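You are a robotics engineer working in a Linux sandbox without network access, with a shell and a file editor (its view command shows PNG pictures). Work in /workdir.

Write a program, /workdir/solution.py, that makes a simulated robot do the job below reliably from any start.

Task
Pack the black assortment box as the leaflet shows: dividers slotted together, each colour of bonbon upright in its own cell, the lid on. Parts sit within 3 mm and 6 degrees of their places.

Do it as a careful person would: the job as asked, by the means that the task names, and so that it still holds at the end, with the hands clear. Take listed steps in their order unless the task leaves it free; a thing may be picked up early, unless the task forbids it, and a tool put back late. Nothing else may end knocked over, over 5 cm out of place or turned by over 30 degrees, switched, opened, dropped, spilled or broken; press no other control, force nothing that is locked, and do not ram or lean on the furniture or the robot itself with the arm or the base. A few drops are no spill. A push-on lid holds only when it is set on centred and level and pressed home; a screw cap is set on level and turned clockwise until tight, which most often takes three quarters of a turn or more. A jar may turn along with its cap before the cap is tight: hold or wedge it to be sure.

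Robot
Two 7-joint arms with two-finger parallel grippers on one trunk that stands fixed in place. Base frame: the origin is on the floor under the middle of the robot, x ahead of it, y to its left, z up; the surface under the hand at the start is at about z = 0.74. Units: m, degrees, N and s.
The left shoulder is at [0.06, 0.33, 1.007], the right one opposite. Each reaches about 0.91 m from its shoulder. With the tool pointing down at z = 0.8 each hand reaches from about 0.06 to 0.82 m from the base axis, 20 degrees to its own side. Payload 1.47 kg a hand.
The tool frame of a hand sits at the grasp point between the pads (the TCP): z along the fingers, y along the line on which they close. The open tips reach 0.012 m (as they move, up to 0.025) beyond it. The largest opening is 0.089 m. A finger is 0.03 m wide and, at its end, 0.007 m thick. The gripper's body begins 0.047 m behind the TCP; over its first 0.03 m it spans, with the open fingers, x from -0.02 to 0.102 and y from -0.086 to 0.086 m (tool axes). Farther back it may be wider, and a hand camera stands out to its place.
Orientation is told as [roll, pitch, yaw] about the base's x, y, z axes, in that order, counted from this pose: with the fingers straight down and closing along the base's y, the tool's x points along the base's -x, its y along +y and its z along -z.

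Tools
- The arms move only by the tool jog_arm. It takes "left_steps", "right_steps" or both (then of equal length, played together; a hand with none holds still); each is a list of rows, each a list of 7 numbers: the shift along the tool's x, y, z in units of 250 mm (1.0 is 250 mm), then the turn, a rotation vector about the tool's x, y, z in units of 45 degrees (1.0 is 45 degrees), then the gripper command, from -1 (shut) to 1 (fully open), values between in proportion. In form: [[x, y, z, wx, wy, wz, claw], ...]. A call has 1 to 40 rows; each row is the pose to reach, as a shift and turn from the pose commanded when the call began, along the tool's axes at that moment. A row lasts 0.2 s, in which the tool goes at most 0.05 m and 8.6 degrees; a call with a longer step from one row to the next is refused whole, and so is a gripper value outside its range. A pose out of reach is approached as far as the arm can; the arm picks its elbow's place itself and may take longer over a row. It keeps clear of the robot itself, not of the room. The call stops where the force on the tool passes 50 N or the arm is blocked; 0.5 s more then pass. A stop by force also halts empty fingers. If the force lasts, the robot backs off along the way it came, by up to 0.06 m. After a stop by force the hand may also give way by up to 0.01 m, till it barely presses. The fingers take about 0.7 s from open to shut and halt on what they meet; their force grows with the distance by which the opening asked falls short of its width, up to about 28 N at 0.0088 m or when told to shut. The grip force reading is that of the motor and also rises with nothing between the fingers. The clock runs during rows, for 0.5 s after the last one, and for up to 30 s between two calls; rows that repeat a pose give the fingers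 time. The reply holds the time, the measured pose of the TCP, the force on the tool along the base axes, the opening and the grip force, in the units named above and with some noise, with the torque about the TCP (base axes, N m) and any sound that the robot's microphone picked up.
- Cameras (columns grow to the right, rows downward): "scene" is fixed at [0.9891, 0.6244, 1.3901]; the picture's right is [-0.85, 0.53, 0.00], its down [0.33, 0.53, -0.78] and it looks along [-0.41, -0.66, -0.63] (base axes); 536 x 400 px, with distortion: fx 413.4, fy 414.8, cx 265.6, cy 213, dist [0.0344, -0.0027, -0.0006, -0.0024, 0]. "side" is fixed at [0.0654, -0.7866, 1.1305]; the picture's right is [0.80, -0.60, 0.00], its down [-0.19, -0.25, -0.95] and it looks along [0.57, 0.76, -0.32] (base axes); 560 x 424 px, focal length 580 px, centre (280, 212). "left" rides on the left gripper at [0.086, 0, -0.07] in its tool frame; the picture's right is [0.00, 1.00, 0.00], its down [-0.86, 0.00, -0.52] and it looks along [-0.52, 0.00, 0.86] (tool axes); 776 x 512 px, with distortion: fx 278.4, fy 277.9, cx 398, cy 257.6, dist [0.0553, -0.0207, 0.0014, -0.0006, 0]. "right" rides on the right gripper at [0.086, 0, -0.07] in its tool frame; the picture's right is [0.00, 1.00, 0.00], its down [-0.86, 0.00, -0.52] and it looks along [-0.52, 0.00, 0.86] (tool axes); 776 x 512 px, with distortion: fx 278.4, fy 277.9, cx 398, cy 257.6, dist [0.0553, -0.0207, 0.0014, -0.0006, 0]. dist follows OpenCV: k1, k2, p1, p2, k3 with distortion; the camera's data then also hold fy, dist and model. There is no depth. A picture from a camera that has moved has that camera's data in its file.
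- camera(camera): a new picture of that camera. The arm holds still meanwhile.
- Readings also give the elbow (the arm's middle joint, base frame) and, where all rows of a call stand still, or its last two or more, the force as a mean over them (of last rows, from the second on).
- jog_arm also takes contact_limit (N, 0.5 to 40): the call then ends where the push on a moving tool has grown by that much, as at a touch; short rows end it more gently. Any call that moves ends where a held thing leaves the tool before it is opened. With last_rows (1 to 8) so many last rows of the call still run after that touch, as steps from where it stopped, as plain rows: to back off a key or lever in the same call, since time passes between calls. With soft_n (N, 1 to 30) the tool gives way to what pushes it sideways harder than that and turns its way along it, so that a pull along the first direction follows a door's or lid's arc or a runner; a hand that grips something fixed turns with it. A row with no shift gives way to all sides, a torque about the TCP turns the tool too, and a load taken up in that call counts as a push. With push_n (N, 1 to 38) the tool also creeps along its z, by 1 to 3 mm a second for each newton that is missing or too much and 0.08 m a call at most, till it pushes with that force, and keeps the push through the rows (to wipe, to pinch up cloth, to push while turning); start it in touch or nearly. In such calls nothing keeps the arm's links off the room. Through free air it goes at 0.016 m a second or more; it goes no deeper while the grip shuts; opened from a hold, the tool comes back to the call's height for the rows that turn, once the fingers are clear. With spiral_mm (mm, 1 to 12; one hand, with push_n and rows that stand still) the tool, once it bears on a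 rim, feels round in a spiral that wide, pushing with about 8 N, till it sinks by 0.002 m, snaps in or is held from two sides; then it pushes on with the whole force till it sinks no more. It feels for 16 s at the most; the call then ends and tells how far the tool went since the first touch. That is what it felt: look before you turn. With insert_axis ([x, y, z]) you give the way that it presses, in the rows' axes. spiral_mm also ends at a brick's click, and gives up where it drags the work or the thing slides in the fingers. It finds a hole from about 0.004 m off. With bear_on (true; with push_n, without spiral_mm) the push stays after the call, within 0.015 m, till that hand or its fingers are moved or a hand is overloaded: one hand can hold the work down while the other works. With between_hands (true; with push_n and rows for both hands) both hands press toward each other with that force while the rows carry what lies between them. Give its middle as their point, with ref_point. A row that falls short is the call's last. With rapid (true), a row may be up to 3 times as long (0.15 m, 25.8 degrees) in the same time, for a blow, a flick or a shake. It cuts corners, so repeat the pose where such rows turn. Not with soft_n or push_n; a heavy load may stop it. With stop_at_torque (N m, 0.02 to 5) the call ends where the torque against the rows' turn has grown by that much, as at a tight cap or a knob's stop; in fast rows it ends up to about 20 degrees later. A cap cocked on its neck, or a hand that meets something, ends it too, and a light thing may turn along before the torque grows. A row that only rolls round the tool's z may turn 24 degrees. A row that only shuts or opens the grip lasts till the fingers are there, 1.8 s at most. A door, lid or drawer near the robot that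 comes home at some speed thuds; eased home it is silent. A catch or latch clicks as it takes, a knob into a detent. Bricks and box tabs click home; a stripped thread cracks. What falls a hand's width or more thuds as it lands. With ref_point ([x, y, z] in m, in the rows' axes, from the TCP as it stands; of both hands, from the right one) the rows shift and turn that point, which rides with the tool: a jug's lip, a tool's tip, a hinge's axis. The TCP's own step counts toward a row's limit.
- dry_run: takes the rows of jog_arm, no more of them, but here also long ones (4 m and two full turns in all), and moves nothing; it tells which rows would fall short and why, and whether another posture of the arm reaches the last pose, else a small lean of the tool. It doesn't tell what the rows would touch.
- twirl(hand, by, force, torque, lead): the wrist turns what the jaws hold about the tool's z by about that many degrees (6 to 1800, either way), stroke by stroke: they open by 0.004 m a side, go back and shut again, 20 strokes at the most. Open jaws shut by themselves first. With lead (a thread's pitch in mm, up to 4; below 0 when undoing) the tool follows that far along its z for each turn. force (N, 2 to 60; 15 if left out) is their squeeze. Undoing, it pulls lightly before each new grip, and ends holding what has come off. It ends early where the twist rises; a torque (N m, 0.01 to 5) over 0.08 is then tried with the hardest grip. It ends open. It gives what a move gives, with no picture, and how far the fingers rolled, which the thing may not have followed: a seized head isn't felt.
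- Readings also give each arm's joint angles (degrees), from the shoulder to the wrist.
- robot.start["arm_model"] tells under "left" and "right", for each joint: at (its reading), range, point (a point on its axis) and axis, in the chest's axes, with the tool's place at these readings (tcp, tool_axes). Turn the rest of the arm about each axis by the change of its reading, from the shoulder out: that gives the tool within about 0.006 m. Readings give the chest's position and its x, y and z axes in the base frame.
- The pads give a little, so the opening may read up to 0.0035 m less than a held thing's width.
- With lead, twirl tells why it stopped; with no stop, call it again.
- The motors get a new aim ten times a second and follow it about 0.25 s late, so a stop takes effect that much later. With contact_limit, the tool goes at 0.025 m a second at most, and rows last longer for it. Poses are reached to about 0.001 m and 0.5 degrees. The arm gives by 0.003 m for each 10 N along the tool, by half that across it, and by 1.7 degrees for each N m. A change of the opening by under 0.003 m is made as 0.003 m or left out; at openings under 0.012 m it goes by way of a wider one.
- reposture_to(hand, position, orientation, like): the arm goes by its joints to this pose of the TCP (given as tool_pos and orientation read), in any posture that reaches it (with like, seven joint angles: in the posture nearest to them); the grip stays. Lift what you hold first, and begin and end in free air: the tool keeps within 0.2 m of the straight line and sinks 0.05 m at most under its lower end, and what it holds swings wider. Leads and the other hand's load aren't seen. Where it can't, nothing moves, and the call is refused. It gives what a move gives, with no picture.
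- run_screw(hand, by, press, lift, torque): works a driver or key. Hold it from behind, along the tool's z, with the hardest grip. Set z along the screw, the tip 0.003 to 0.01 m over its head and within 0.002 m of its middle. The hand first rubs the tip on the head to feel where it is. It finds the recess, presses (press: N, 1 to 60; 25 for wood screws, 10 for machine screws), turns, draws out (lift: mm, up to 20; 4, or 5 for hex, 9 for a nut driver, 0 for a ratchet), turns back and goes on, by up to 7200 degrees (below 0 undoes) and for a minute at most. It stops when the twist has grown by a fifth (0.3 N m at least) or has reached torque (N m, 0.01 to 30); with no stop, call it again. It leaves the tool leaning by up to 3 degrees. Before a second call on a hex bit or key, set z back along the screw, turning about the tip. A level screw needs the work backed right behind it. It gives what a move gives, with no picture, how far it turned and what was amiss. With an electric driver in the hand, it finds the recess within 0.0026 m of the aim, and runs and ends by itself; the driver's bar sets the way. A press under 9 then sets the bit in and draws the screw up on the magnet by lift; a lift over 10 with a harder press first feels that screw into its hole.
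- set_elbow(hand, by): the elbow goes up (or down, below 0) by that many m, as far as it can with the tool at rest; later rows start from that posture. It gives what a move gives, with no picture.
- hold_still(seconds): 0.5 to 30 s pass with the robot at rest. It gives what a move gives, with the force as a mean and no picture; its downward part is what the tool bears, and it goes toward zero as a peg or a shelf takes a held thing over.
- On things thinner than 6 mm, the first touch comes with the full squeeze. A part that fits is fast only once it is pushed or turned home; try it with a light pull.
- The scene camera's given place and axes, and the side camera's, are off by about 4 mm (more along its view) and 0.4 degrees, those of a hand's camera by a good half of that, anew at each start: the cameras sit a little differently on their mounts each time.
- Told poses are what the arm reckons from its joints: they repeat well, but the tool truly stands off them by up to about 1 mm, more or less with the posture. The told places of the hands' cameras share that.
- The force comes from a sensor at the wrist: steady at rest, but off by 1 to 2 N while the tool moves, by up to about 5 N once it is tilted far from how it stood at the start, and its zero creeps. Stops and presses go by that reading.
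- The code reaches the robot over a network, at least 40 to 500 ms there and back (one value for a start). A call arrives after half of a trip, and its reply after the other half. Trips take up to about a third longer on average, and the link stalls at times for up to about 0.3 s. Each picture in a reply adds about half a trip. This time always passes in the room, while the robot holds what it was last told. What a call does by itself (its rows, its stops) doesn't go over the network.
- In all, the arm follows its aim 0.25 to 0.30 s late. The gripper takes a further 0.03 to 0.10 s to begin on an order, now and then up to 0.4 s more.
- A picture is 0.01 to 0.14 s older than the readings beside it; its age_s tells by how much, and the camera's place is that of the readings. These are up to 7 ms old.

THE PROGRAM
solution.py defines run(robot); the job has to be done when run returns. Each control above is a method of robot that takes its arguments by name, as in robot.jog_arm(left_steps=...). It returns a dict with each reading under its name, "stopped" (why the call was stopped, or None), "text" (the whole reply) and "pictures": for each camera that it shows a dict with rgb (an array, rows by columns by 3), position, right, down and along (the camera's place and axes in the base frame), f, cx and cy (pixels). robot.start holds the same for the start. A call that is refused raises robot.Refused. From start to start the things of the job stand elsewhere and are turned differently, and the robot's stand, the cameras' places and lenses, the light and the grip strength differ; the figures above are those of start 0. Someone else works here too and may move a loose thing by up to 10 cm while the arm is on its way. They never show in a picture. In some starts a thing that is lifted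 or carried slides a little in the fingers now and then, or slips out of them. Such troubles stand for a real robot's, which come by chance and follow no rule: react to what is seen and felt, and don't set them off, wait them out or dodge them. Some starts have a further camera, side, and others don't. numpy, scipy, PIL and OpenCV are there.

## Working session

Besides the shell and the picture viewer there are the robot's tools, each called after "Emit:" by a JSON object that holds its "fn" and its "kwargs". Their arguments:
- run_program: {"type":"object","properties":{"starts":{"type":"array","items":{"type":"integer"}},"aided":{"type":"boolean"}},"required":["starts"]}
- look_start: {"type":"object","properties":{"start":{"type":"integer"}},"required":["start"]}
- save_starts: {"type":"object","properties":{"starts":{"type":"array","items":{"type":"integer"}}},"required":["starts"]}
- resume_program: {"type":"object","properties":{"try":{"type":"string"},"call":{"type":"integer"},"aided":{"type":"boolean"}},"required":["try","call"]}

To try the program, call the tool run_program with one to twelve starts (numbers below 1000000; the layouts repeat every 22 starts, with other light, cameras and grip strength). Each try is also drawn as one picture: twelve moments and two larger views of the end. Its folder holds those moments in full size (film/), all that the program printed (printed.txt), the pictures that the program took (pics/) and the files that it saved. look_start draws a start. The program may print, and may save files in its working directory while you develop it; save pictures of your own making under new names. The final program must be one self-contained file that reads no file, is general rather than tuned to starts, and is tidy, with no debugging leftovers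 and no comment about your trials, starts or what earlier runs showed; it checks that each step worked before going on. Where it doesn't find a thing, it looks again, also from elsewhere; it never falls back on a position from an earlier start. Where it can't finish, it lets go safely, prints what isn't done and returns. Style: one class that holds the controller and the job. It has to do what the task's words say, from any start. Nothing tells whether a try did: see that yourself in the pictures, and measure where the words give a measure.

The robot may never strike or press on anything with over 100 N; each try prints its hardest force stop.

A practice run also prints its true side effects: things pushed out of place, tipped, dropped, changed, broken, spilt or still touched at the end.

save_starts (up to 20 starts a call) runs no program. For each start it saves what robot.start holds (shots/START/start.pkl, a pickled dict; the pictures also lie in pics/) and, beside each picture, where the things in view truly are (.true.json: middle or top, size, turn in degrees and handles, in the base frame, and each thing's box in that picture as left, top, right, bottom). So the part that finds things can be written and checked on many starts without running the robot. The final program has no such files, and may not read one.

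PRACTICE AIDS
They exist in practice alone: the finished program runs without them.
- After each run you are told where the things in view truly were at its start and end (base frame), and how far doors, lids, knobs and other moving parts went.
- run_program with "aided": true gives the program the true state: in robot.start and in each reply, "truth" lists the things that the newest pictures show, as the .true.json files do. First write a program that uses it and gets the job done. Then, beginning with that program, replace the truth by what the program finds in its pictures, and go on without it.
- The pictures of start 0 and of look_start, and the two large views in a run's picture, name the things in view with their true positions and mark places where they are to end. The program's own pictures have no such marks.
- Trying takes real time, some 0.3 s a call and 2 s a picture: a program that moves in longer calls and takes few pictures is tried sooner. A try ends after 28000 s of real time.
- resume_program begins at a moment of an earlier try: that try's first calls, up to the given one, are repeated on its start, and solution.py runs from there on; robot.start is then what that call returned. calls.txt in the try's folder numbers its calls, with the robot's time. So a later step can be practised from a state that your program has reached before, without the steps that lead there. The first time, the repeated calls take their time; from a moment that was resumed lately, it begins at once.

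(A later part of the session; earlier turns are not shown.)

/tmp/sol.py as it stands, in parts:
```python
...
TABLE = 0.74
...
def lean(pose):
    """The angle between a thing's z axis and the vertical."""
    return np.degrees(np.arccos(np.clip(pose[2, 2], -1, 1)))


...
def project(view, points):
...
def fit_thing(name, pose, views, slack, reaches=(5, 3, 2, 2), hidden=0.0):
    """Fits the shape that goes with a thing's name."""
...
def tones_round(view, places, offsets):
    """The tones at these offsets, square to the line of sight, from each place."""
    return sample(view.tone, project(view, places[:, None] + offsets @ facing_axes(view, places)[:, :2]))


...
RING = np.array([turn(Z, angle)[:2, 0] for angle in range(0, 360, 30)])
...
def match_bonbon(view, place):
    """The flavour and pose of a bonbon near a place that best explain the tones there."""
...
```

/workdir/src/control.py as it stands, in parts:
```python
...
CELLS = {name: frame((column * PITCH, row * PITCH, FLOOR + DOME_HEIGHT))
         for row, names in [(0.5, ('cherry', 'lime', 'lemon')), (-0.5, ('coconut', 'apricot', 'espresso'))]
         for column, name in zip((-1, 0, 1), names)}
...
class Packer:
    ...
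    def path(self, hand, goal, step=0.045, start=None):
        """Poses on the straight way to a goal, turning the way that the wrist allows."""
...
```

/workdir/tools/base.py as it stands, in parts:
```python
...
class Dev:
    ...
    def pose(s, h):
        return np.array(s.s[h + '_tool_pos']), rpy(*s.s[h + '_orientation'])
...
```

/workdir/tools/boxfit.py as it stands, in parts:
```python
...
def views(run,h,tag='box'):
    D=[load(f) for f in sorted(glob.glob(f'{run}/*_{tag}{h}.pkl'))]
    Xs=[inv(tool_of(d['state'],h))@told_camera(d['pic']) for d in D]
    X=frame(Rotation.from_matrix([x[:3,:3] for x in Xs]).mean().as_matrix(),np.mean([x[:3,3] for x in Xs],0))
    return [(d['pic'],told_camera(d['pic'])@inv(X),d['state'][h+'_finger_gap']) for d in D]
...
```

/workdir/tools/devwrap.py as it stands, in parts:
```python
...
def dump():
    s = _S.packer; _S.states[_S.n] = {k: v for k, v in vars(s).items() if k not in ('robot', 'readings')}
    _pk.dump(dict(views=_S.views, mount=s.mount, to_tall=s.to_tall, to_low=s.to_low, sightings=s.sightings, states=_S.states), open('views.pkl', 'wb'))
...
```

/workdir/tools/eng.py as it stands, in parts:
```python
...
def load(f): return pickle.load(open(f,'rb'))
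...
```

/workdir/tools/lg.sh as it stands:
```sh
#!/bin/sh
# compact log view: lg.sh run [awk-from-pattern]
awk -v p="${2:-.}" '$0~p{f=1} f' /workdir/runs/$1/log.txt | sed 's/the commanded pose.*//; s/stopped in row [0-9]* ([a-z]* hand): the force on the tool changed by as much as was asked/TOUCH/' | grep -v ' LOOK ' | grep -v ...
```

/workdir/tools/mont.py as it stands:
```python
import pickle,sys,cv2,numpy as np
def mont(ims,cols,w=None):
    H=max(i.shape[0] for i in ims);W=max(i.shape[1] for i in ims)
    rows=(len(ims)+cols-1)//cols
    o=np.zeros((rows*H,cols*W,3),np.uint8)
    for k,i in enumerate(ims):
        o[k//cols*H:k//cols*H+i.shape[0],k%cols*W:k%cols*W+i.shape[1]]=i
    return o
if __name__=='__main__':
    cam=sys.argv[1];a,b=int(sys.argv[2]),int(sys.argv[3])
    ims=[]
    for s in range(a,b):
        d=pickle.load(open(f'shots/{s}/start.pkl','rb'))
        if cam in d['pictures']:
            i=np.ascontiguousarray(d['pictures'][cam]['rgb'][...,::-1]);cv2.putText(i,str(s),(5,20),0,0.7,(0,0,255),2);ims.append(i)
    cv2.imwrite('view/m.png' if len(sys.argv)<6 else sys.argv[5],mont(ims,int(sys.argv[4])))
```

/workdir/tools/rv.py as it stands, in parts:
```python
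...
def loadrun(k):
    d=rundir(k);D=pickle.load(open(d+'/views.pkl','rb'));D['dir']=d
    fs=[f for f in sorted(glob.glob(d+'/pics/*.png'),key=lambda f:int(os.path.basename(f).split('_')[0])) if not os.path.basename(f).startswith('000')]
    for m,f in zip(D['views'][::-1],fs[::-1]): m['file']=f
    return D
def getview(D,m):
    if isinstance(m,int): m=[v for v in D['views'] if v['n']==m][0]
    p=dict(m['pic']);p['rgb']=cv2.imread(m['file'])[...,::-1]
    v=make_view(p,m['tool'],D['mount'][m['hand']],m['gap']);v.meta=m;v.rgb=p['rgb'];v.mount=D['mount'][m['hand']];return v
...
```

```bash
cd /workdir && tools/lg.sh 031_start17 'DROP' 200 | grep -v survey | head -60; echo ......; tools/lg.sh 032_start20 'DROP' 200 | grep -v survey | head -90
```

```text
!! DROP cherry [5 33] [('[-6 15 21]', 84)]
== PUT cherry at call 18
   !! search_box cherry
19 t131 locate/search_box/look_down/travel l [589.2 59.9 850.3] e[-0.1 0.8 0.2]0.2 F[0.0 0.7 -0.3] g88.7/0.0 q[27 2 40]
   FIT refit_box box [654.0 59.3 740.3] y-89.9 l0.0 d[-0.3 0.1 0.3][-0.0 -0.0 0.1] 1.00/148 TRUE [653 59 751] y-90 t0
   FIT CELL cherry [671.1 103.2 758.5] y-89.9 l0.0 d[-3.8 1.9 -0.0][0.0 -0.0 -0.0] 0.31/12 TRUE [669 65 761] y75 t84
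   FIT stance cherry [670.3 103.6 760.6] y-48.5 l51.6 d[-0.8 0.3 2.1][-6.9 51.9 33.0] 0.40/22 TRUE [669 65 761] y75 t84
   FIT CELL cherry [671.1 63.9 758.5] y-89.9 l0.0 d[-3.8 4.6 0.0][0.0 0.0 0.0] 0.58/18 TRUE [669 65 761] y75 t84
   FIT stance cherry [669.5 65.3 761.9] y137.2 l84.8 d[-1.7 1.3 3.3][76.6 58.9 -86.7] 0.84/46 TRUE [669 65 761] y75 t84
   FIT CELL cherry [678.1 22.1 758.5] y-89.9 l0.0 d[3.1 4.8 0.0][-0.0 -0.0 -0.0] 0.28/11 TRUE [669 65 761] y75 t84
   FIT stance cherry [677.7 22.5 760.0] y-0.0 l0.0 d[-0.5 0.4 1.5][0.0 -0.0 89.9] 0.26/10 TRUE [669 65 761] y75 t84
   FIT CELL cherry [629.3 103.3 758.5] y-89.9 l0.0 d[-3.6 2.1 -0.0][0.0 -0.0 -0.0] 0.38/15 TRUE [669 65 761] y75 t84
   FIT stance cherry [629.5 103.0 760.0] y0.0 l0.0 d[0.3 -0.3 1.5][0.0 -0.0 89.9] 0.31/12 TRUE [669 65 761] y75 t84
   FIT CELL cherry [633.1 64.7 758.5] y-89.9 l0.0 d[0.2 5.5 0.0][-0.0 0.0 -0.0] 0.39/13 TRUE [669 65 761] y75 t84
   FIT stance cherry [629.9 64.0 763.2] y-21.1 l42.5 d[-3.3 -0.8 4.7][-11.4 43.2 60.2] 0.49/23 TRUE [669 65 761] y75 t84
   FIT CELL cherry [634.3 15.5 758.5] y-89.9 l0.0 d[1.2 -1.8 0.0][-0.0 0.0 0.0] 0.38/15 TRUE [669 65 761] y75 t84
   FIT stance cherry [635.2 15.4 758.3] y-168.2 l22.9 d[0.9 -0.1 -0.2][17.8 17.3 -77.8] 0.47/22 TRUE [669 65 761] y75 t84
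   !! lift_out cherry
21 t137 locate/search_box/lift_out/straddle/travel l [674.9 59.2 809.4] e[-0.1 -0.1 0.0]0.2 F[0.2 0.5 -0.6] g33.7/0.0 q[11 21 -57]
22 t139 locate/search_box/lift_out/straddle l [675.4 58.8 794.0] e[0.4 -0.5 -0.4]0.2 F[0.6 0.5 -0.7] g33.7/0.1 q[11 20 -57]
23 t141 locate/search_box/lift_out l [685.0 59.3 795.1] e[-1.5 -0.0 0.7]0.2 F[-0.2 0.4 0.1] g34.0/0.2 q[12 20 -58] TOUCH; 
24 t142 locate/search_box/lift_out l [680.7 59.3 793.2] e[0.2 -0.0 -1.2]0.2 F[0.2 0.4 -0.3] g33.7/0.2 q[11 20 -57]
25 t144 locate/search_box/lift_out/settle l [680.7 59.4 794.6] e[0.3 0.1 -0.1]0.1 F[0.1 0.4 -0.2] g33.7/0.0 q[11 20 -58]
26 t145 locate/search_box/lift_out l [680.6 59.5 792.3] e[0.2 0.2 4.2]0.1 F[0.1 0.3 -0.1] g33.7/0.1 q[11 20 -57] TOUCH; 
27 t146 locate/search_box/lift_out/set_gap l [680.1 59.4 792.8] e[-0.5 -0.1 0.5]0.0 F[-0.2 0.5 0.5] g26.8/0.6 q[11 20 -57]
28 t147 locate/search_box/lift_out/set_gap l [680.0 59.5 792.9] e[-0.6 0.0 0.6]0.7 F[-0.1 0.4 0.5] g23.9/0.4 q[11 20 -58]
29 t148 locate/search_box/lift_out/let_go/set_gap l [679.9 59.5 792.7] e[-0.7 0.0 0.4]0.7 F[0.5 0.5 -0.2] g34.0/0.1 q[11 20 -58]
30 t149 locate/search_box/lift_out/let_go l [680.3 59.3 838.3] e[-0.4 -0.1 1.0]0.7 F[0.2 0.4 -0.4] g34.0/0.0 q[11 21 -58]
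31 t152 locate/search_box/look_down/travel l [620.7 116.0 849.8] e[-0.8 0.5 -0.3]0.3 F[0.4 0.5 -0.3] g34.0/0.2 q[-4 24 -42]
   FIT refit_box box [654.5 59.7 740.3] y-90.0 l0.0 d[0.5 0.4 0.3][-0.0 -0.0 -0.1] 0.99/146 TRUE [654 59 751] y-90 t0
   FIT CELL cherry [673.5 103.7 758.5] y-90.0 l0.0 d[-2.0 2.1 -0.0][0.0 -0.0 0.0] 0.41/16 TRUE [677 65 760] y69 t98
   FIT stance cherry [673.5 103.3 760.0] y-0.0 l0.0 d[0.0 -0.4 1.5][0.0 -0.0 90.0] 0.38/15 TRUE [677 65 760] y69 t98
   FIT CELL cherry [678.9 63.4 758.5] y-90.0 l0.0 d[3.4 3.7 0.0][0.0 -0.0 -0.0] 0.48/13 TRUE [677 65 760] y69 t98
   FIT stance cherry [678.4 63.2 760.0] y-0.0 l0.0 d[-0.5 -0.2 1.5][0.0 -0.0 90.0] 0.52/14 TRUE [677 65 760] y69 t98
   FIT CELL cherry [673.3 21.8 758.5] y-90.0 l0.0 d[-2.1 4.2 0.0][-0.0 -0.0 0.0] 0.35/13 TRUE [677 65 760] y69 t98
   FIT stance cherry [673.1 22.8 759.1] y48.6 l32.9 d[-0.3 0.9 0.6][-38.8 16.5 133.5] 0.47/21 TRUE [677 65 760] y69 t98
   FIT CELL cherry [634.0 103.4 758.5] y-90.0 l0.0 d[0.6 1.8 0.0][-0.0 0.0 -0.0] 0.41/15 TRUE [677 65 760] y69 t98
   FIT stance cherry [634.4 103.1 760.0] y-0.0 l0.0 d[0.3 -0.3 1.5][0.0 -0.0 90.0] 0.38/14 TRUE [677 65 760] y69 t98
   FIT CELL cherry [633.5 64.5 758.5] y-90.0 l0.0 d[0.0 4.9 -0.0][0.0 -0.0 0.0] 0.43/15 TRUE [677 65 760] y69 t98
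   FIT stance cherry [630.2 64.6 762.8] y-47.6 l41.1 d[-3.3 0.1 4.3][-18.8 37.6 42.0] 0.47/22 TRUE [677 65 760] y69 t98
   FIT CELL cherry [629.9 21.6 758.5] y-90.0 l0.0 d[-3.6 3.9 0.0][0.0 0.0 0.0] 0.35/13 TRUE [677 65 760] y69 t98
   FIT stance cherry [630.1 22.0 760.0] y0.0 l0.0 d[0.2 0.4 1.5][0.0 -0.0 90.0] 0.32/12 TRUE [677 65 760] y69 t98
   !! search cherry
33 t155 locate/search/look_down/travel l [611.7 71.3 880.1] e[0.3 0.4 -0.0]0.3 F[-0.3 0.7 -0.5] g34.0/0.0 q[1 25 -36]
35 t158 locate/search/look_down/travel l [657.5 117.1 880.0] e[-0.1 0.0 -0.1]0.3 F[0.0 0.6 -0.4] g34.0/0.0 q[6 14 -8]
   FIT refit_box box [654.8 59.6 740.9] y-90.0 l0.0 d[0.3 -0.0 0.9][-0.0 -0.0 -0.0] 0.99/136 TRUE [654 59 751] y-90 t0
48 !! REPOSTURE left [23.7, -32.8, -38.9, 138.0, -21.3, 69.9, -2.8] None
!! Traceback (most recent call last):
  File "solution.py", line 1521, in run
    s.put(name, home); s.done.append((name, home))
    ~~~~~^^^^^^^^^^^^
  File "solution.py", line 1473, in traced
    r = f(s, *a, **k)
  File "solution.py", line 1369, in put
    load = self.fetch(name, [seat @ turn(Z, yaw) for yaw in yaws])
  File "solution.py", line 1085, in fetch
    thing = self.locate(name)
  File "solution.py", line 1035, in locate
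    raise RuntimeError(f'the {name} was not found')
RuntimeError: the cherry was not found
......
!! DROP cherry [41 15] [('[42 16 19]', 0)]
== PUT cherry at call 16
   !! search_box cherry
18 t145 locate/search_box/look_down/travel l [538.3 8.3 849.6] e[-0.1 0.1 -0.5]0.3 F[-0.4 0.4 -0.3] g88.8/0.1 q[49 -14 42]
   FIT refit_box box [605.0 8.1 740.2] y-89.9 l0.0 d[1.6 -0.1 0.2][-0.0 -0.0 0.2] 0.99/147 TRUE [604 9 751] y-90 t0
   FIT CELL cherry [629.3 45.3 758.3] y-89.9 l0.0 d[3.4 -4.9 -0.0][-0.0 -0.0 0.0] 0.31/11 TRUE [619 -34 759] y50 t0
   FIT stance cherry [629.5 42.1 759.8] y141.4 l33.4 d[0.1 -3.1 1.5][28.8 29.1 -121.2] 0.43/20 TRUE [619 -34 759] y50 t0
   FIT CELL cherry [622.6 9.7 758.4] y-89.9 l0.0 d[-3.4 1.6 0.0][0.0 0.0 0.0] 0.33/11 TRUE [619 -34 759] y50 t0
   FIT stance cherry [619.8 9.8 760.0] y-0.0 l0.0 d[-2.7 0.1 1.6][0.0 0.0 89.9] 0.42/15 TRUE [619 -34 759] y50 t0
   FIT CELL cherry [620.0 -34.5 758.5] y-89.9 l0.0 d[-6.0 -0.6 0.1][-0.0 0.0 -0.0] 0.70/26 TRUE [619 -34 759] y50 t0
   FIT stance cherry [619.9 -33.8 762.1] y144.8 l14.5 d[-0.1 0.7 3.6][8.6 15.5 -123.7] 0.80/32 TRUE [619 -34 759] y50 t0
   FIT CELL cherry [586.9 44.3 758.4] y-89.9 l0.0 d[3.1 -5.8 0.0][0.0 -0.0 -0.0] 0.29/9 TRUE [619 -34 759] y50 t0
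   FIT stance cherry [583.8 41.6 760.0] y0.0 l0.0 d[-3.1 -2.7 1.6][0.0 0.0 89.9] 0.38/11 TRUE [619 -34 759] y50 t0
   FIT CELL cherry [580.6 6.6 758.4] y-89.9 l0.0 d[-3.4 -1.4 0.0][-0.0 -0.0 0.0] 0.45/13 TRUE [619 -34 759] y50 t0
   FIT stance cherry [580.5 7.6 760.0] y0.0 l0.0 d[-0.1 0.9 1.6][0.0 0.0 89.9] 0.38/11 TRUE [619 -34 759] y50 t0
   FIT CELL cherry [585.7 -36.0 758.4] y-89.9 l0.0 d[1.6 -2.1 0.0][0.0 0.0 -0.0] 0.33/13 TRUE [619 -34 759] y50 t0
   FIT stance cherry [585.9 -35.6 760.0] y0.0 l0.0 d[0.2 0.4 1.6][0.0 0.0 89.9] 0.28/11 TRUE [619 -34 759] y50 t0
   !! lift_out cherry
21 t156 locate/search_box/lift_out/straddle/travel r [626.2 -33.5 809.8] e[0.2 0.4 0.6]0.4 F[0.0 0.2 -0.2] g33.6/0.1 q[17 15 -56]
22 t158 locate/search_box/lift_out/straddle r [626.3 -33.4 794.2] e[0.3 0.5 -0.0]0.4 F[-0.2 -0.2 -0.2] g33.6/0.1 q[17 15 -56]
23 t161 locate/search_box/lift_out r [634.2 -33.8 795.2] e[-3.3 0.0 1.0]0.3 F[-0.2 0.0 0.8] g33.6/0.1 q[17 14 -56] TOUCH; 
24 t162 locate/search_box/lift_out r [632.2 -34.0 795.0] e[0.7 -0.1 0.8]0.5 F[0.6 0.0 2.2] g33.6/0.0 q[17 14 -56]
25 t163 locate/search_box/lift_out/settle r [631.5 -33.8 794.1] e[0.2 0.0 0.1]0.4 F[0.3 0.0 2.7] g34.1/0.0 q[17 14 -56]
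26 t164 locate/search_box/lift_out r [632.0 -33.8 794.6] e[0.7 0.0 7.2]0.3 F[0.5 -0.2 2.1] g33.6/0.0 q[17 14 -56] TOUCH; 
27 t165 locate/search_box/lift_out/set_gap r [630.7 -33.7 795.0] e[-1.3 0.1 0.4]0.1 F[-1.1 -0.1 3.3] g26.9/0.3 q[17 15 -56]
28 t166 locate/search_box/lift_out/set_gap r [630.5 -33.7 795.1] e[-1.5 0.1 0.5]0.2 F[-0.7 -0.2 2.9] g24.0/0.0 q[17 15 -56]
29 t168 locate/search_box/lift_out/let_go/set_gap r [631.2 -33.8 795.2] e[-0.8 0.0 0.6]0.2 F[0.4 0.2 2.3] g34.1/0.0 q[17 15 -56]
30 t169 locate/search_box/lift_out/let_go r [630.7 -34.2 839.2] e[-1.1 -0.1 -0.4]0.2 F[0.3 -0.1 -0.6] g34.1/0.1 q[16 15 -57]
32 t178 locate/search_box/look_down/travel l [539.0 7.9 848.4] e[-1.0 -0.2 -1.7]0.2 F[-0.8 0.1 -0.1] g88.8/0.1 q[49 -14 42]
   FIT refit_box box [604.8 8.6 740.3] y-89.9 l0.0 d[-0.2 0.5 0.3][-0.0 -0.0 0.0] 1.00/148 TRUE [604 9 751] y-90 t0
   FIT CELL cherry [625.1 52.4 758.5] y-89.9 l0.0 d[-0.5 1.7 -0.0][-0.0 -0.0 0.0] 0.28/11 TRUE [621 -34 759] y50 t0
   FIT stance cherry [624.8 52.0 760.0] y0.0 l0.0 d[-0.3 -0.4 1.5][0.0 0.0 89.9] 0.28/11 TRUE [621 -34 759] y50 t0
   FIT CELL cherry [619.4 6.0 758.5] y-89.9 l0.0 d[-6.4 -2.6 -0.0][-0.0 0.0 0.0] 0.33/12 TRUE [621 -34 759] y50 t0
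   FIT stance cherry [619.7 6.5 760.0] y0.0 l0.0 d[0.3 0.5 1.5][0.0 0.0 89.9] 0.31/11 TRUE [621 -34 759] y50 t0
   FIT CELL cherry [621.4 -33.9 758.5] y-89.9 l0.0 d[-4.4 -0.6 0.0][-0.0 0.0 -0.0] 0.67/26 TRUE [621 -34 759] y50 t0
   FIT stance cherry [621.2 -33.8 760.0] y-0.0 l0.0 d[-0.3 0.2 1.5][0.0 0.0 89.9] 0.68/26 TRUE [621 -34 759] y50 t0
   FIT CELL cherry [580.5 46.5 758.5] y-89.9 l0.0 d[-3.2 -4.1 0.0][0.0 -0.0 0.0] 0.32/12 TRUE [621 -34 759] y50 t0
   FIT stance cherry [580.2 42.8 761.1] y-0.4 l33.3 d[-0.3 -3.7 2.6][-18.5 31.7 84.3] 0.43/20 TRUE [621 -34 759] y50 t0
   FIT CELL cherry [580.2 15.2 758.5] y-89.9 l0.0 d[-3.5 6.6 0.0][-0.0 -0.0 0.0] 0.44/12 TRUE [621 -34 759] y50 t0
   FIT stance cherry [580.5 15.2 760.0] y0.0 l0.0 d[0.2 -0.0 1.5][0.0 0.0 89.9] 0.44/12 TRUE [621 -34 759] y50 t0
   FIT CELL cherry [580.4 -30.0 758.5] y-89.9 l0.0 d[-3.5 3.4 0.0][0.0 0.0 0.0] 0.30/11 TRUE [621 -34 759] y50 t0
   FIT stance cherry [580.7 -29.8 760.0] y-0.0 l0.0 d[0.3 0.3 1.5][0.0 0.0 89.9] 0.30/11 TRUE [621 -34 759] y50 t0
   !! lift_out cherry
35 t188 locate/search_box/lift_out/straddle/travel r [625.3 -33.4 808.5] e[-0.5 -0.1 -0.8]0.2 F[0.0 -0.4 -0.3] g34.1/0.0 q[17 15 -55]
36 t190 locate/search_box/lift_out/straddle r [624.9 -33.1 794.1] e[-0.9 0.2 -0.2]0.2 F[-0.1 -0.2 -0.3] g34.1/0.1 q[17 15 -55]
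37 t191 locate/search_box/lift_out/straddle/settle r [626.6 -33.5 794.4] e[0.5 -0.1 -0.0]0.2 F[0.0 0.2 0.1] g34.1/0.1 q[17 14 -55]
38 t192 locate/search_box/lift_out/straddle/settle r [625.2 -32.9 793.9] e[-0.5 0.4 -0.5]0.1 F[-0.1 0.1 -0.1] g34.1/0.1 q[17 15 -55]
39 t193 locate/search_box/lift_out/straddle/settle r [626.7 -33.4 794.3] e[0.6 0.2 -0.4]0.2 F[-0.1 0.2 -0.3] g34.1/0.0 q[17 14 -55]
40 t194 locate/search_box/lift_out/straddle/settle r [625.4 -34.2 795.1] e[-0.1 -0.6 0.4]0.2 F[-0.2 0.1 -0.3] g34.1/0.1 q[17 15 -55]
41 t196 locate/search_box/lift_out r [637.5 -33.6 795.2] e[0.2 -0.3 0.9]0.2 F[-0.5 0.0 0.8] g34.1/0.0 q[17 14 -56]
42 t198 locate/search_box/lift_out r [631.6 -33.2 793.8] e[0.3 0.1 -0.5]0.2 F[-0.3 -0.1 -0.1] g34.1/0.0 q[17 14 -56]
43 t200 locate/search_box/lift_out r [631.9 -33.1 788.4] e[0.5 0.2 0.8]0.2 F[-0.4 0.2 -0.1] g34.1/0.0 q[17 14 -55] TOUCH; 
44 t202 locate/search_box/lift_out/set_gap r [631.8 -32.9 788.9] e[-0.1 0.2 0.5]0.0 F[-0.9 0.2 0.8] g27.1/0.2 q[17 14 -55]
45 t202 locate/search_box/lift_out/set_gap r [631.0 -32.8 788.9] e[-0.9 0.3 0.5]0.2 F[-2.1 0.3 0.9] g24.5/0.6 q[17 14 -56]
46 t204 locate/search_box/lift_out/let_go/set_gap r [631.2 -33.2 788.9] e[-0.7 -0.1 0.5]0.2 F[-0.4 0.0 -0.2] g34.3/0.1 q[17 14 -56]
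47 t205 locate/search_box/lift_out/let_go r [630.9 -33.3 834.4] e[-1.0 -0.4 1.0]0.2 F[-0.1 0.2 -0.1] g34.3/0.1 q[17 15 -56]
49 t214 locate/search_box/look_down/travel l [538.7 8.2 849.3] e[-1.1 -0.4 -0.8]0.3 F[-0.3 0.0 -0.1] g88.8/0.2 q[48 -13 42]
   FIT refit_box box [605.1 8.5 740.4] y-89.9 l0.0 d[0.3 -0.1 0.4][-0.0 -0.0 -0.1] 0.95/140 TRUE [604 9 751] y-90 t0
   FIT CELL cherry [624.9 50.6 758.6] y-89.9 l0.0 d[-1.1 0.0 -0.0][0.0 0.0 -0.0] 0.30/11 TRUE [630 -34 759] y50 t0
   FIT stance cherry [624.6 52.2 760.0] y0.0 l0.0 d[-0.3 1.7 1.4][0.0 0.0 89.9] 0.28/11 TRUE [630 -34 759] y50 t0
   FIT CELL cherry [629.2 14.9 758.6] y-89.9 l0.0 d[3.1 6.4 0.0][0.0 -0.0 -0.0] 0.37/10 TRUE [630 -34 759] y50 t0
   FIT stance cherry [628.9 14.9 760.0] y-0.0 l0.0 d[-0.3 -0.1 1.4][0.0 0.0 89.9] 0.41/11 TRUE [630 -34 759] y50 t0
   FIT CELL cherry [631.6 -33.7 758.7] y-89.9 l0.0 d[5.5 -0.3 0.1][-0.0 0.0 0.0] 0.65/26 TRUE [630 -34 759] y50 t0
   FIT stance cherry [630.7 -33.1 763.7] y-89.9 l0.0 d[-1.0 0.6 5.0][-0.0 0.0 -0.0] 0.90/37 TRUE [630 -34 759] y50 t0
   FIT CELL cherry [583.4 52.1 758.6] y-89.9 l0.0 d[-0.6 1.6 0.0][-0.0 0.0 0.0] 0.33/13 TRUE [630 -34 759] y50 t0
   FIT stance cherry [580.9 51.7 760.0] y-0.0 l0.0 d[-2.5 -0.4 1.4][0.0 0.0 89.9] 0.31/12 TRUE [630 -34 759] y50 t0
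   FIT CELL cherry [580.6 15.1 758.6] y-89.9 l0.0 d[-3.4 6.6 0.0][-0.0 0.0 -0.0] 0.44/12 TRUE [630 -34 759] y50 t0
   FIT stance cherry [580.8 15.2 760.0] y-0.0 l0.0 d[0.2 0.1 1.4][0.0 0.0 89.9] 0.44/12 TRUE [630 -34 759] y50 t0
   FIT CELL cherry [585.4 -35.4 758.6] y-89.9 l0.0 d[1.3 -1.9 -0.0][0.0 0.0 0.0] 0.33/13 TRUE [630 -34 759] y50 t0
   FIT stance cherry [585.4 -35.0 760.0] y0.0 l0.0 d[0.0 0.3 1.4][0.0 0.0 89.9] 0.33/13 TRUE [630 -34 759] y50 t0
   !! lift_out cherry
52 t225 locate/search_box/lift_out/straddle/travel r [626.0 -32.5 810.8] e[-0.1 0.9 1.3]0.3 F[-0.1 0.0 -0.1] g34.3/0.0 q[17 15 -56]
53 t227 locate/search_box/lift_out/straddle r [626.0 -33.5 795.0] e[-0.1 -0.1 0.5]0.3 F[-0.4 -0.1 -0.1] g34.3/0.1 q[17 15 -56]
54 t230 locate/search_box/lift_out r [637.5 -33.6 793.9] e[-0.1 -0.2 -0.6]0.3 F[-0.1 0.1 -0.1] g34.3/0.0 q[17 15 -56]
55 t231 locate/search_box/lift_out r [630.9 -33.3 794.6] e[-0.7 0.1 0.1]0.3 F[-0.3 -0.1 0.1] g34.3/0.1 q[17 15 -56]
56 t232 locate/search_box/lift_out/settle r [631.0 -33.3 794.4] e[-0.8 0.2 -0.0]0.2 F[-0.2 -0.1 0.1] g34.3/0.0 q[17 15 -56]
57 t233 locate/search_box/lift_out/settle r [632.4 -33.8 794.3] e[0.2 -0.2 -0.2]0.2 F[-0.3 0.2 -0.1] g34.3/0.0 q[17 15 -56]
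58 t234 locate/search_box/lift_out/settle r [630.8 -33.4 794.4] e[-0.9 -0.0 -0.2]0.2 F[-0.2 0.0 0.0] g34.3/0.0 q[17 15 -56]
59 t235 locate/search_box/lift_out/settle r [632.1 -32.6 794.6] e[-0.1 0.8 -0.0]0.2 F[-0.2 0.1 -0.2] g34.3/0.1 q[17 15 -56]
60 t238 locate/search_box/lift_out r [631.8 -33.4 787.2] e[-0.4 -0.0 -0.8]0.2 F[-0.1 0.1 -0.2] g34.3/0.0 q[17 15 -56]
61 t239 locate/search_box/lift_out/set_gap r [631.8 -32.8 788.4] e[-0.3 0.6 0.6]0.3 F[-1.7 0.6 1.7] g26.9/0.6 q[17 14 -56]
62 t240 locate/search_box/lift_out/set_gap r [631.2 -33.4 788.6] e[-0.9 -0.0 0.8]0.3 F[-3.2 0.4 1.5] g24.5/1.5 q[17 14 -56]
63 t241 locate/search_box/lift_out/let_go/set_gap r [632.3 -32.9 787.5] e[0.2 0.5 -0.3]0.4 F[0.0 0.2 0.0] g34.3/0.1 q[17 14 -56]
64 t243 locate/search_box/lift_out/let_go r [631.5 -32.8 833.1] e[-0.6 0.7 0.3]0.4 F[-0.5 0.1 -0.6] g34.3/0.0 q[17 15 -56]
66 t252 locate/search_box/look_down/travel l [539.2 8.5 849.9] e[-0.9 -0.0 -0.2]0.4 F[-0.7 0.4 -0.4] g88.8/0.2 q[48 -13 42]
   FIT refit_box box [604.8 8.6 740.3] y-89.9 l0.0 d[-0.2 0.1 0.3][-0.0 -0.0 0.0] 0.95/141 TRUE [604 9 751] y-90 t0
   FIT CELL cherry [629.1 46.1 758.5] y-89.9 l0.0 d[3.3 -4.5 -0.0][-0.0 0.0 -0.0] 0.33/12 TRUE [630 -33 759] y49 t0
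   FIT stance cherry [629.6 46.4 755.8] y-89.9 l0.0 d[0.5 0.2 -2.6][-0.0 0.0 0.0] 0.34/12 TRUE [630 -33 759] y49 t0
   FIT CELL cherry [629.1 8.9 758.5] y-89.9 l0.0 d[3.3 0.3 0.0][0.0 0.0 0.0] 0.37/10 TRUE [630 -33 759] y49 t0
   FIT stance cherry [628.8 9.0 760.0] y0.0 l0.0 d[-0.3 0.0 1.5][0.0 0.0 89.9] 0.37/10 TRUE [630 -33 759] y49 t0
```

```bash
cd /workdir && cat > /tmp/v.py <<'EOF'
import sys; sys.path.insert(0,'/workdir/tools')
from rv import *
ims=[]
for run,ns in (('031_start17',(20,32)),('032_start20',(19,50))):
    D=loadrun(run)
    for m in D['views']:
        if 'search_box' in m['who'] and len([1 for i in ims if i[0]==run])<2:
            v=getview(D,m); c=project(v,m['box'][:3,3]+0.02*Z).astype(int)
            im=v.rgb[max(0,c[1]-90):c[1]+90,c[0]-130:c[0]+130,::-1]
            ims.append((run,cv2.resize(np.clip(im*1.5,0,255).astype(np.uint8),(650,450),interpolation=cv2.INTER_CUBIC)))
a=[i[1] for i in ims]
cv2.imwrite('/tmp/o.png',np.vstack([np.hstack(a[:2]),np.hstack(a[2:4])]))
EOF
python /tmp/v.py
```

```text
(no output)
```

View /tmp/o.png

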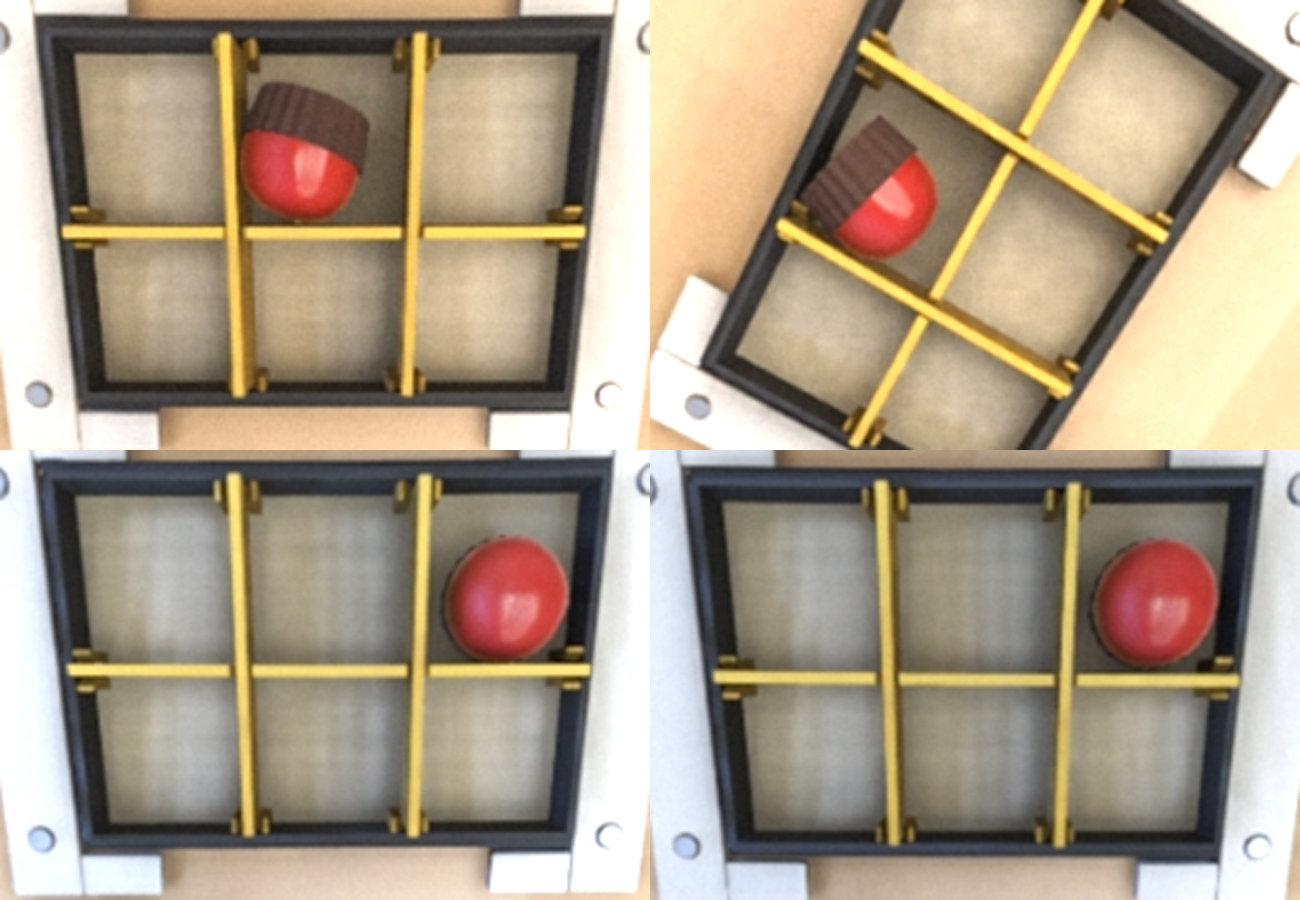

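```bash
cd /workdir && ls runs | tail -20 && cat > /tmp/v.py <<'EOF'
import sys; sys.path.insert(0,'/workdir/tools')
from rv import *
E=[];F=[]
for run in sorted(os.listdir('runs')):
    if int(run[:3])<24 or not os.path.exists(f'runs/{run}/views.pkl'): continue
    D=loadrun(run)
    for m in D['views']:
        if m['box'] is None or 'file' not in m: continue
        cam=m['tool']@D['mount'][m['hand']]
        if norm(cam[:2,3]-m['box'][:2,3])>0.06 or not 0.17<cam[2,3]-TABLE<0.22: continue
        if 'look_down' not in m['who'] or 'is_seated' in m['who']: continue
        v=getview(D,m); box=fit_thing('box',m['box'],[v],(2.5,2.5,.8,0,0,.8),(7,4,2,2)).pose
        for nm,c in CELLS.items():
            p=(box@c)[:3,3]
            if norm(cam[:2,3]-p[:2])>0.07: continue
            t=tones_round(v,p[None],0.006*RING)[0]
            who=[x for x in m['truth'] if 'bonbon' in x['name'] and norm(np.array(x['centre'])-p)<0.014]
            top=[x for x in m['truth'] if 'bonbon' in x['name'] and norm(np.array(x['centre'][:2])-p[:2])<0.04 and x['centre'][2]>0.772]
            if top: continue
            (F if who else E).append((t,run,m['n'],who[0]['name'] if who else '',who[0]['tilt'] if who else 0))
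pickle.dump((E,F),open('/tmp/ef.pkl','wb'))
T=np.array([e[0].mean(0) for e in E]);print(len(E),len(F),T.mean(0),T.std(0),T.min(0),T.max(0))
EOF
python /tmp/v.py
```

```text
018_start21
019_start21
020_start10
021_start10
022_start10
023_start10
024_start0
025_start16
026_start13
026_start15
026_start17
026_start20
026_start21
026_start3
027_start17
028_start20
029_start3
030_start17
031_start17
032_start20
149 220 [-0.0715 -0.0608 -0.1908] [0.0108 0.0219 0.0798] [-0.0972 -0.1086 -0.4303] [-0.0399  0.0095 -0.0249]
```

```bash
cd /workdir && cat > /tmp/v.py <<'EOF'
import pickle,numpy as np
from numpy.linalg import norm
E,F=pickle.load(open('/tmp/ef.pkl','rb'))
ref=np.array([-0.07,-0.06,-0.2])
for w in (0.25,0.35,0.5):
    sc=lambda t: norm((t-ref)*(1,1,w),axis=1).mean()
    e=sorted(sc(x[0]) for x in E); print(w,'empty max',np.round(e[-4:],3))
    f=sorted(((round(float(sc(x[0])),3),*x[1:],np.round(x[0].mean(0),2)) for x in F),key=lambda a:a[0])
    for x in f[:6]: print('   ',x)
EOF
python /tmp/v.py
```

```text
0.25 empty max [0.07  0.071 0.088 0.101]
    (0.153, '026_start20', 140, 'coconut bonbon', 0, array([-0.1 , -0.15,  0.28], dtype=float32))
    (0.154, '026_start20', 155, 'coconut bonbon', 0, array([-0.11, -0.14,  0.3 ], dtype=float32))
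    (0.156, '026_start13', 166, 'coconut bonbon', 0, array([-0.1 , -0.14,  0.32], dtype=float32))
    (0.159, '026_start3', 164, 'coconut bonbon', 0, array([-0.1 , -0.16,  0.29], dtype=float32))
    (0.162, '026_start13', 116, 'coconut bonbon', 0, array([-0.1 , -0.15,  0.33], dtype=float32))
    (0.165, '027_start17', 65, 'coconut bonbon', 0, array([-0.11, -0.17,  0.24], dtype=float32))
0.35 empty max [0.084 0.086 0.097 0.117]
    (0.193, '026_start20', 140, 'coconut bonbon', 0, array([-0.1 , -0.15,  0.28], dtype=float32))
    (0.197, '026_start20', 155, 'coconut bonbon', 0, array([-0.11, -0.14,  0.3 ], dtype=float32))
    (0.197, '027_start17', 65, 'coconut bonbon', 0, array([-0.11, -0.17,  0.24], dtype=float32))
    (0.199, '026_start3', 164, 'coconut bonbon', 0, array([-0.1 , -0.16,  0.29], dtype=float32))
    (0.201, '026_start13', 166, 'coconut bonbon', 0, array([-0.1 , -0.14,  0.32], dtype=float32))
    (0.207, '027_start17', 50, 'coconut bonbon', 0, array([-0.1 , -0.17,  0.28], dtype=float32))
0.5 empty max [0.107 0.111 0.112 0.144]
    (0.253, '027_start17', 65, 'coconut bonbon', 0, array([-0.11, -0.17,  0.24], dtype=float32))
    (0.259, '026_start20', 140, 'coconut bonbon', 0, array([-0.1 , -0.15,  0.28], dtype=float32))
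    (0.265, '026_start3', 164, 'coconut bonbon', 0, array([-0.1 , -0.16,  0.29], dtype=float32))
    (0.267, '026_start20', 155, 'coconut bonbon', 0, array([-0.11, -0.14,  0.3 ], dtype=float32))
    (0.269, '027_start17', 50, 'coconut bonbon', 0, array([-0.1 , -0.17,  0.28], dtype=float32))
    (0.274, '026_start13', 166, 'coconut bonbon', 0, array([-0.1 , -0.14,  0.32], dtype=float32))
```

```bash
cd /workdir && cat > /tmp/v.py <<'EOF'
import sys; sys.path.insert(0,'/workdir/tools')
from rv import *
E,F=pickle.load(open('/tmp/ef.pkl','rb'))
Ds={}
for t,run,n,name,tilt in F:
    if int(run[:3])<27: continue
    D=Ds.setdefault(run,None) or loadrun(run); Ds[run]=D
    v=getview(D,n); m=v.meta
    x=[x for x in m['truth'] if x['name']==name][0]; c=np.array(x['centre'])
    seat=min((m['box']@s for s in CELLS.values()),key=lambda s:norm(s[:3,3]-c))
    if tilt<5 and norm(seat[:2,3]-c[:2])<0.003: continue
    r=match_bonbon(v,seat[:3,3]+0.001*Z)
    print(run,n,name,tilt,r.flavour,int(lean(r.pose)),np.round((r.pose[:2,3]-c[:2])*1e3,1),'cell off',np.round((c[:2]-seat[:2,3])*1e3),round(r.dome,2),round(r.cup,2))
EOF
python /tmp/v.py
```

```text
027_start17 16 cherry bonbon 84 espresso 55 [ 12.8 -11.4] cell off [-6.  6.] 0.71 0.8
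027_start17 27 cherry bonbon 84 espresso 55 [ 11.4 -11.4] cell off [-6.  6.] 0.71 0.83
027_start17 27 lime bonbon 85 lime 88 [0.7 1.1] cell off [-1. -5.] 0.95 0.75
027_start17 38 cherry bonbon 84 espresso 88 [ 14.2 -10. ] cell off [-6.  6.] 0.74 0.75
027_start17 38 lime bonbon 84 lime 88 [2.2 0.4] cell off [-1. -3.] 0.91 0.8
027_start17 38 lemon bonbon 84 lemon 88 [ 2.7 -0.4] cell off [0. 2.] 0.93 0.82
027_start17 50 coconut bonbon 0 coconut 55 [2.5 1.1] cell off [ 3. -5.] 0.96 0.69
027_start17 50 cherry bonbon 84 espresso 88 [15.2 -4.4] cell off [-7. -1.] 0.8 0.76
027_start17 50 lime bonbon 84 lime 88 [0.8 0.4] cell off [-1. -3.] 0.97 0.76
027_start17 50 lemon bonbon 84 lemon 88 [ 1.3 -0.4] cell off [0. 2.] 0.98 0.8
027_start17 65 coconut bonbon 0 coconut 56 [2.5 2.5] cell off [ 3. -5.] 0.97 0.66
027_start17 65 cherry bonbon 84 espresso 88 [15.2 -3. ] cell off [-7. -1.] 0.75 0.76
027_start17 65 lime bonbon 84 lime 88 [2.2 1.8] cell off [-1. -3.] 0.92 0.79
027_start17 65 lemon bonbon 84 lemon 88 [2.7 1. ] cell off [0. 2.] 0.92 0.81
027_start17 65 apricot bonbon 89 apricot 88 [ 1.8 -1.7] cell off [5. 6.] 0.73 0.75
027_start17 79 lemon bonbon 84 lemon 88 [ 1.3 -0.4] cell off [0. 2.] 0.96 0.82
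027_start17 79 apricot bonbon 98 apricot 88 [-0.4 -2.1] cell off [3. 5.] 0.74 0.85
028_start20 14 cherry bonbon 0 cherry 55 [ 0.6 -3.5] cell off [-5.  1.] 0.75 0.9
028_start20 24 cherry bonbon 0 cherry 55 [-0.8 -3.5] cell off [-5.  1.] 0.72 0.91
028_start20 24 lime bonbon 84 lime 88 [-1.6 -1.6] cell off [-3. -1.] 0.9 0.79
028_start20 36 lemon bonbon 131 espresso 56 [2.7 5.2] cell off [ 4. -5.] 0.92 0.82
028_start20 36 cherry bonbon 0 cherry 55 [ 2.  -3.5] cell off [-5.  1.] 0.81 0.86
028_start20 36 lime bonbon 84 lime 88 [-0.2 -1.6] cell off [-3. -1.] 0.91 0.81
028_start20 49 lime bonbon 84 lime 88 [-1.6 -1.6] cell off [-3. -1.] 0.92 0.83
028_start20 65 lime bonbon 84 lime 88 [-1.6 -1.6] cell off [-3. -1.] 0.89 0.82
028_start20 77 espresso bonbon 120 espresso 55 [1.1 3.3] cell off [4. 1.] 0.95 0.95
028_start20 77 lime bonbon 84 lime 88 [ 1.2 -1.6] cell off [-3. -1.] 0.92 0.83
029_start3 38 lemon bonbon 98 lemon 88 [-1.1  0.7] cell off [ 2. -3.] 0.82 0.78
029_start3 56 lemon bonbon 98 lemon 88 [-1.1  0.7] cell off [ 2. -3.] 0.81 0.78
029_start3 71 apricot bonbon 84 espresso 55 [-12.5   4.4] cell off [ 5. -0.] 0.73 0.82
029_start3 71 lemon bonbon 98 lemon 88 [-0.7  1.7] cell off [ 3. -4.] 0.77 0.79
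029_start3 83 apricot bonbon 84 espresso 55 [-11.    3.1] cell off [ 5. -0.] 0.69 0.85
029_start3 83 lemon bonbon 98 lemon 88 [-0.9 -0.7] cell off [-1. -3.] 0.74 0.78
031_start17 20 cherry bonbon 84 espresso 55 [ 13.2 -10.1] cell off [-6.  6.] 0.69 0.81
031_start17 32 cherry bonbon 98 espresso 55 [ 4.9 -9.9] cell off [2. 6.] 0.6 0.83
032_start20 19 cherry bonbon 0 cherry 55 [ 1.1 -3.9] cell off [-5. -0.] 0.76 0.89
032_start20 33 cherry bonbon 0 cherry 55 [ 0.8 -2.6] cell off [-5. -0.] 0.78 0.83
032_start20 50 cherry bonbon 0 cherry 55 [ 2.7 -2.1] cell off [ 4. -1.] 0.79 0.89
032_start20 67 cherry bonbon 0 cherry 55 [ 1.6 -3.2] cell off [4. 0.] 0.77 0.89
```

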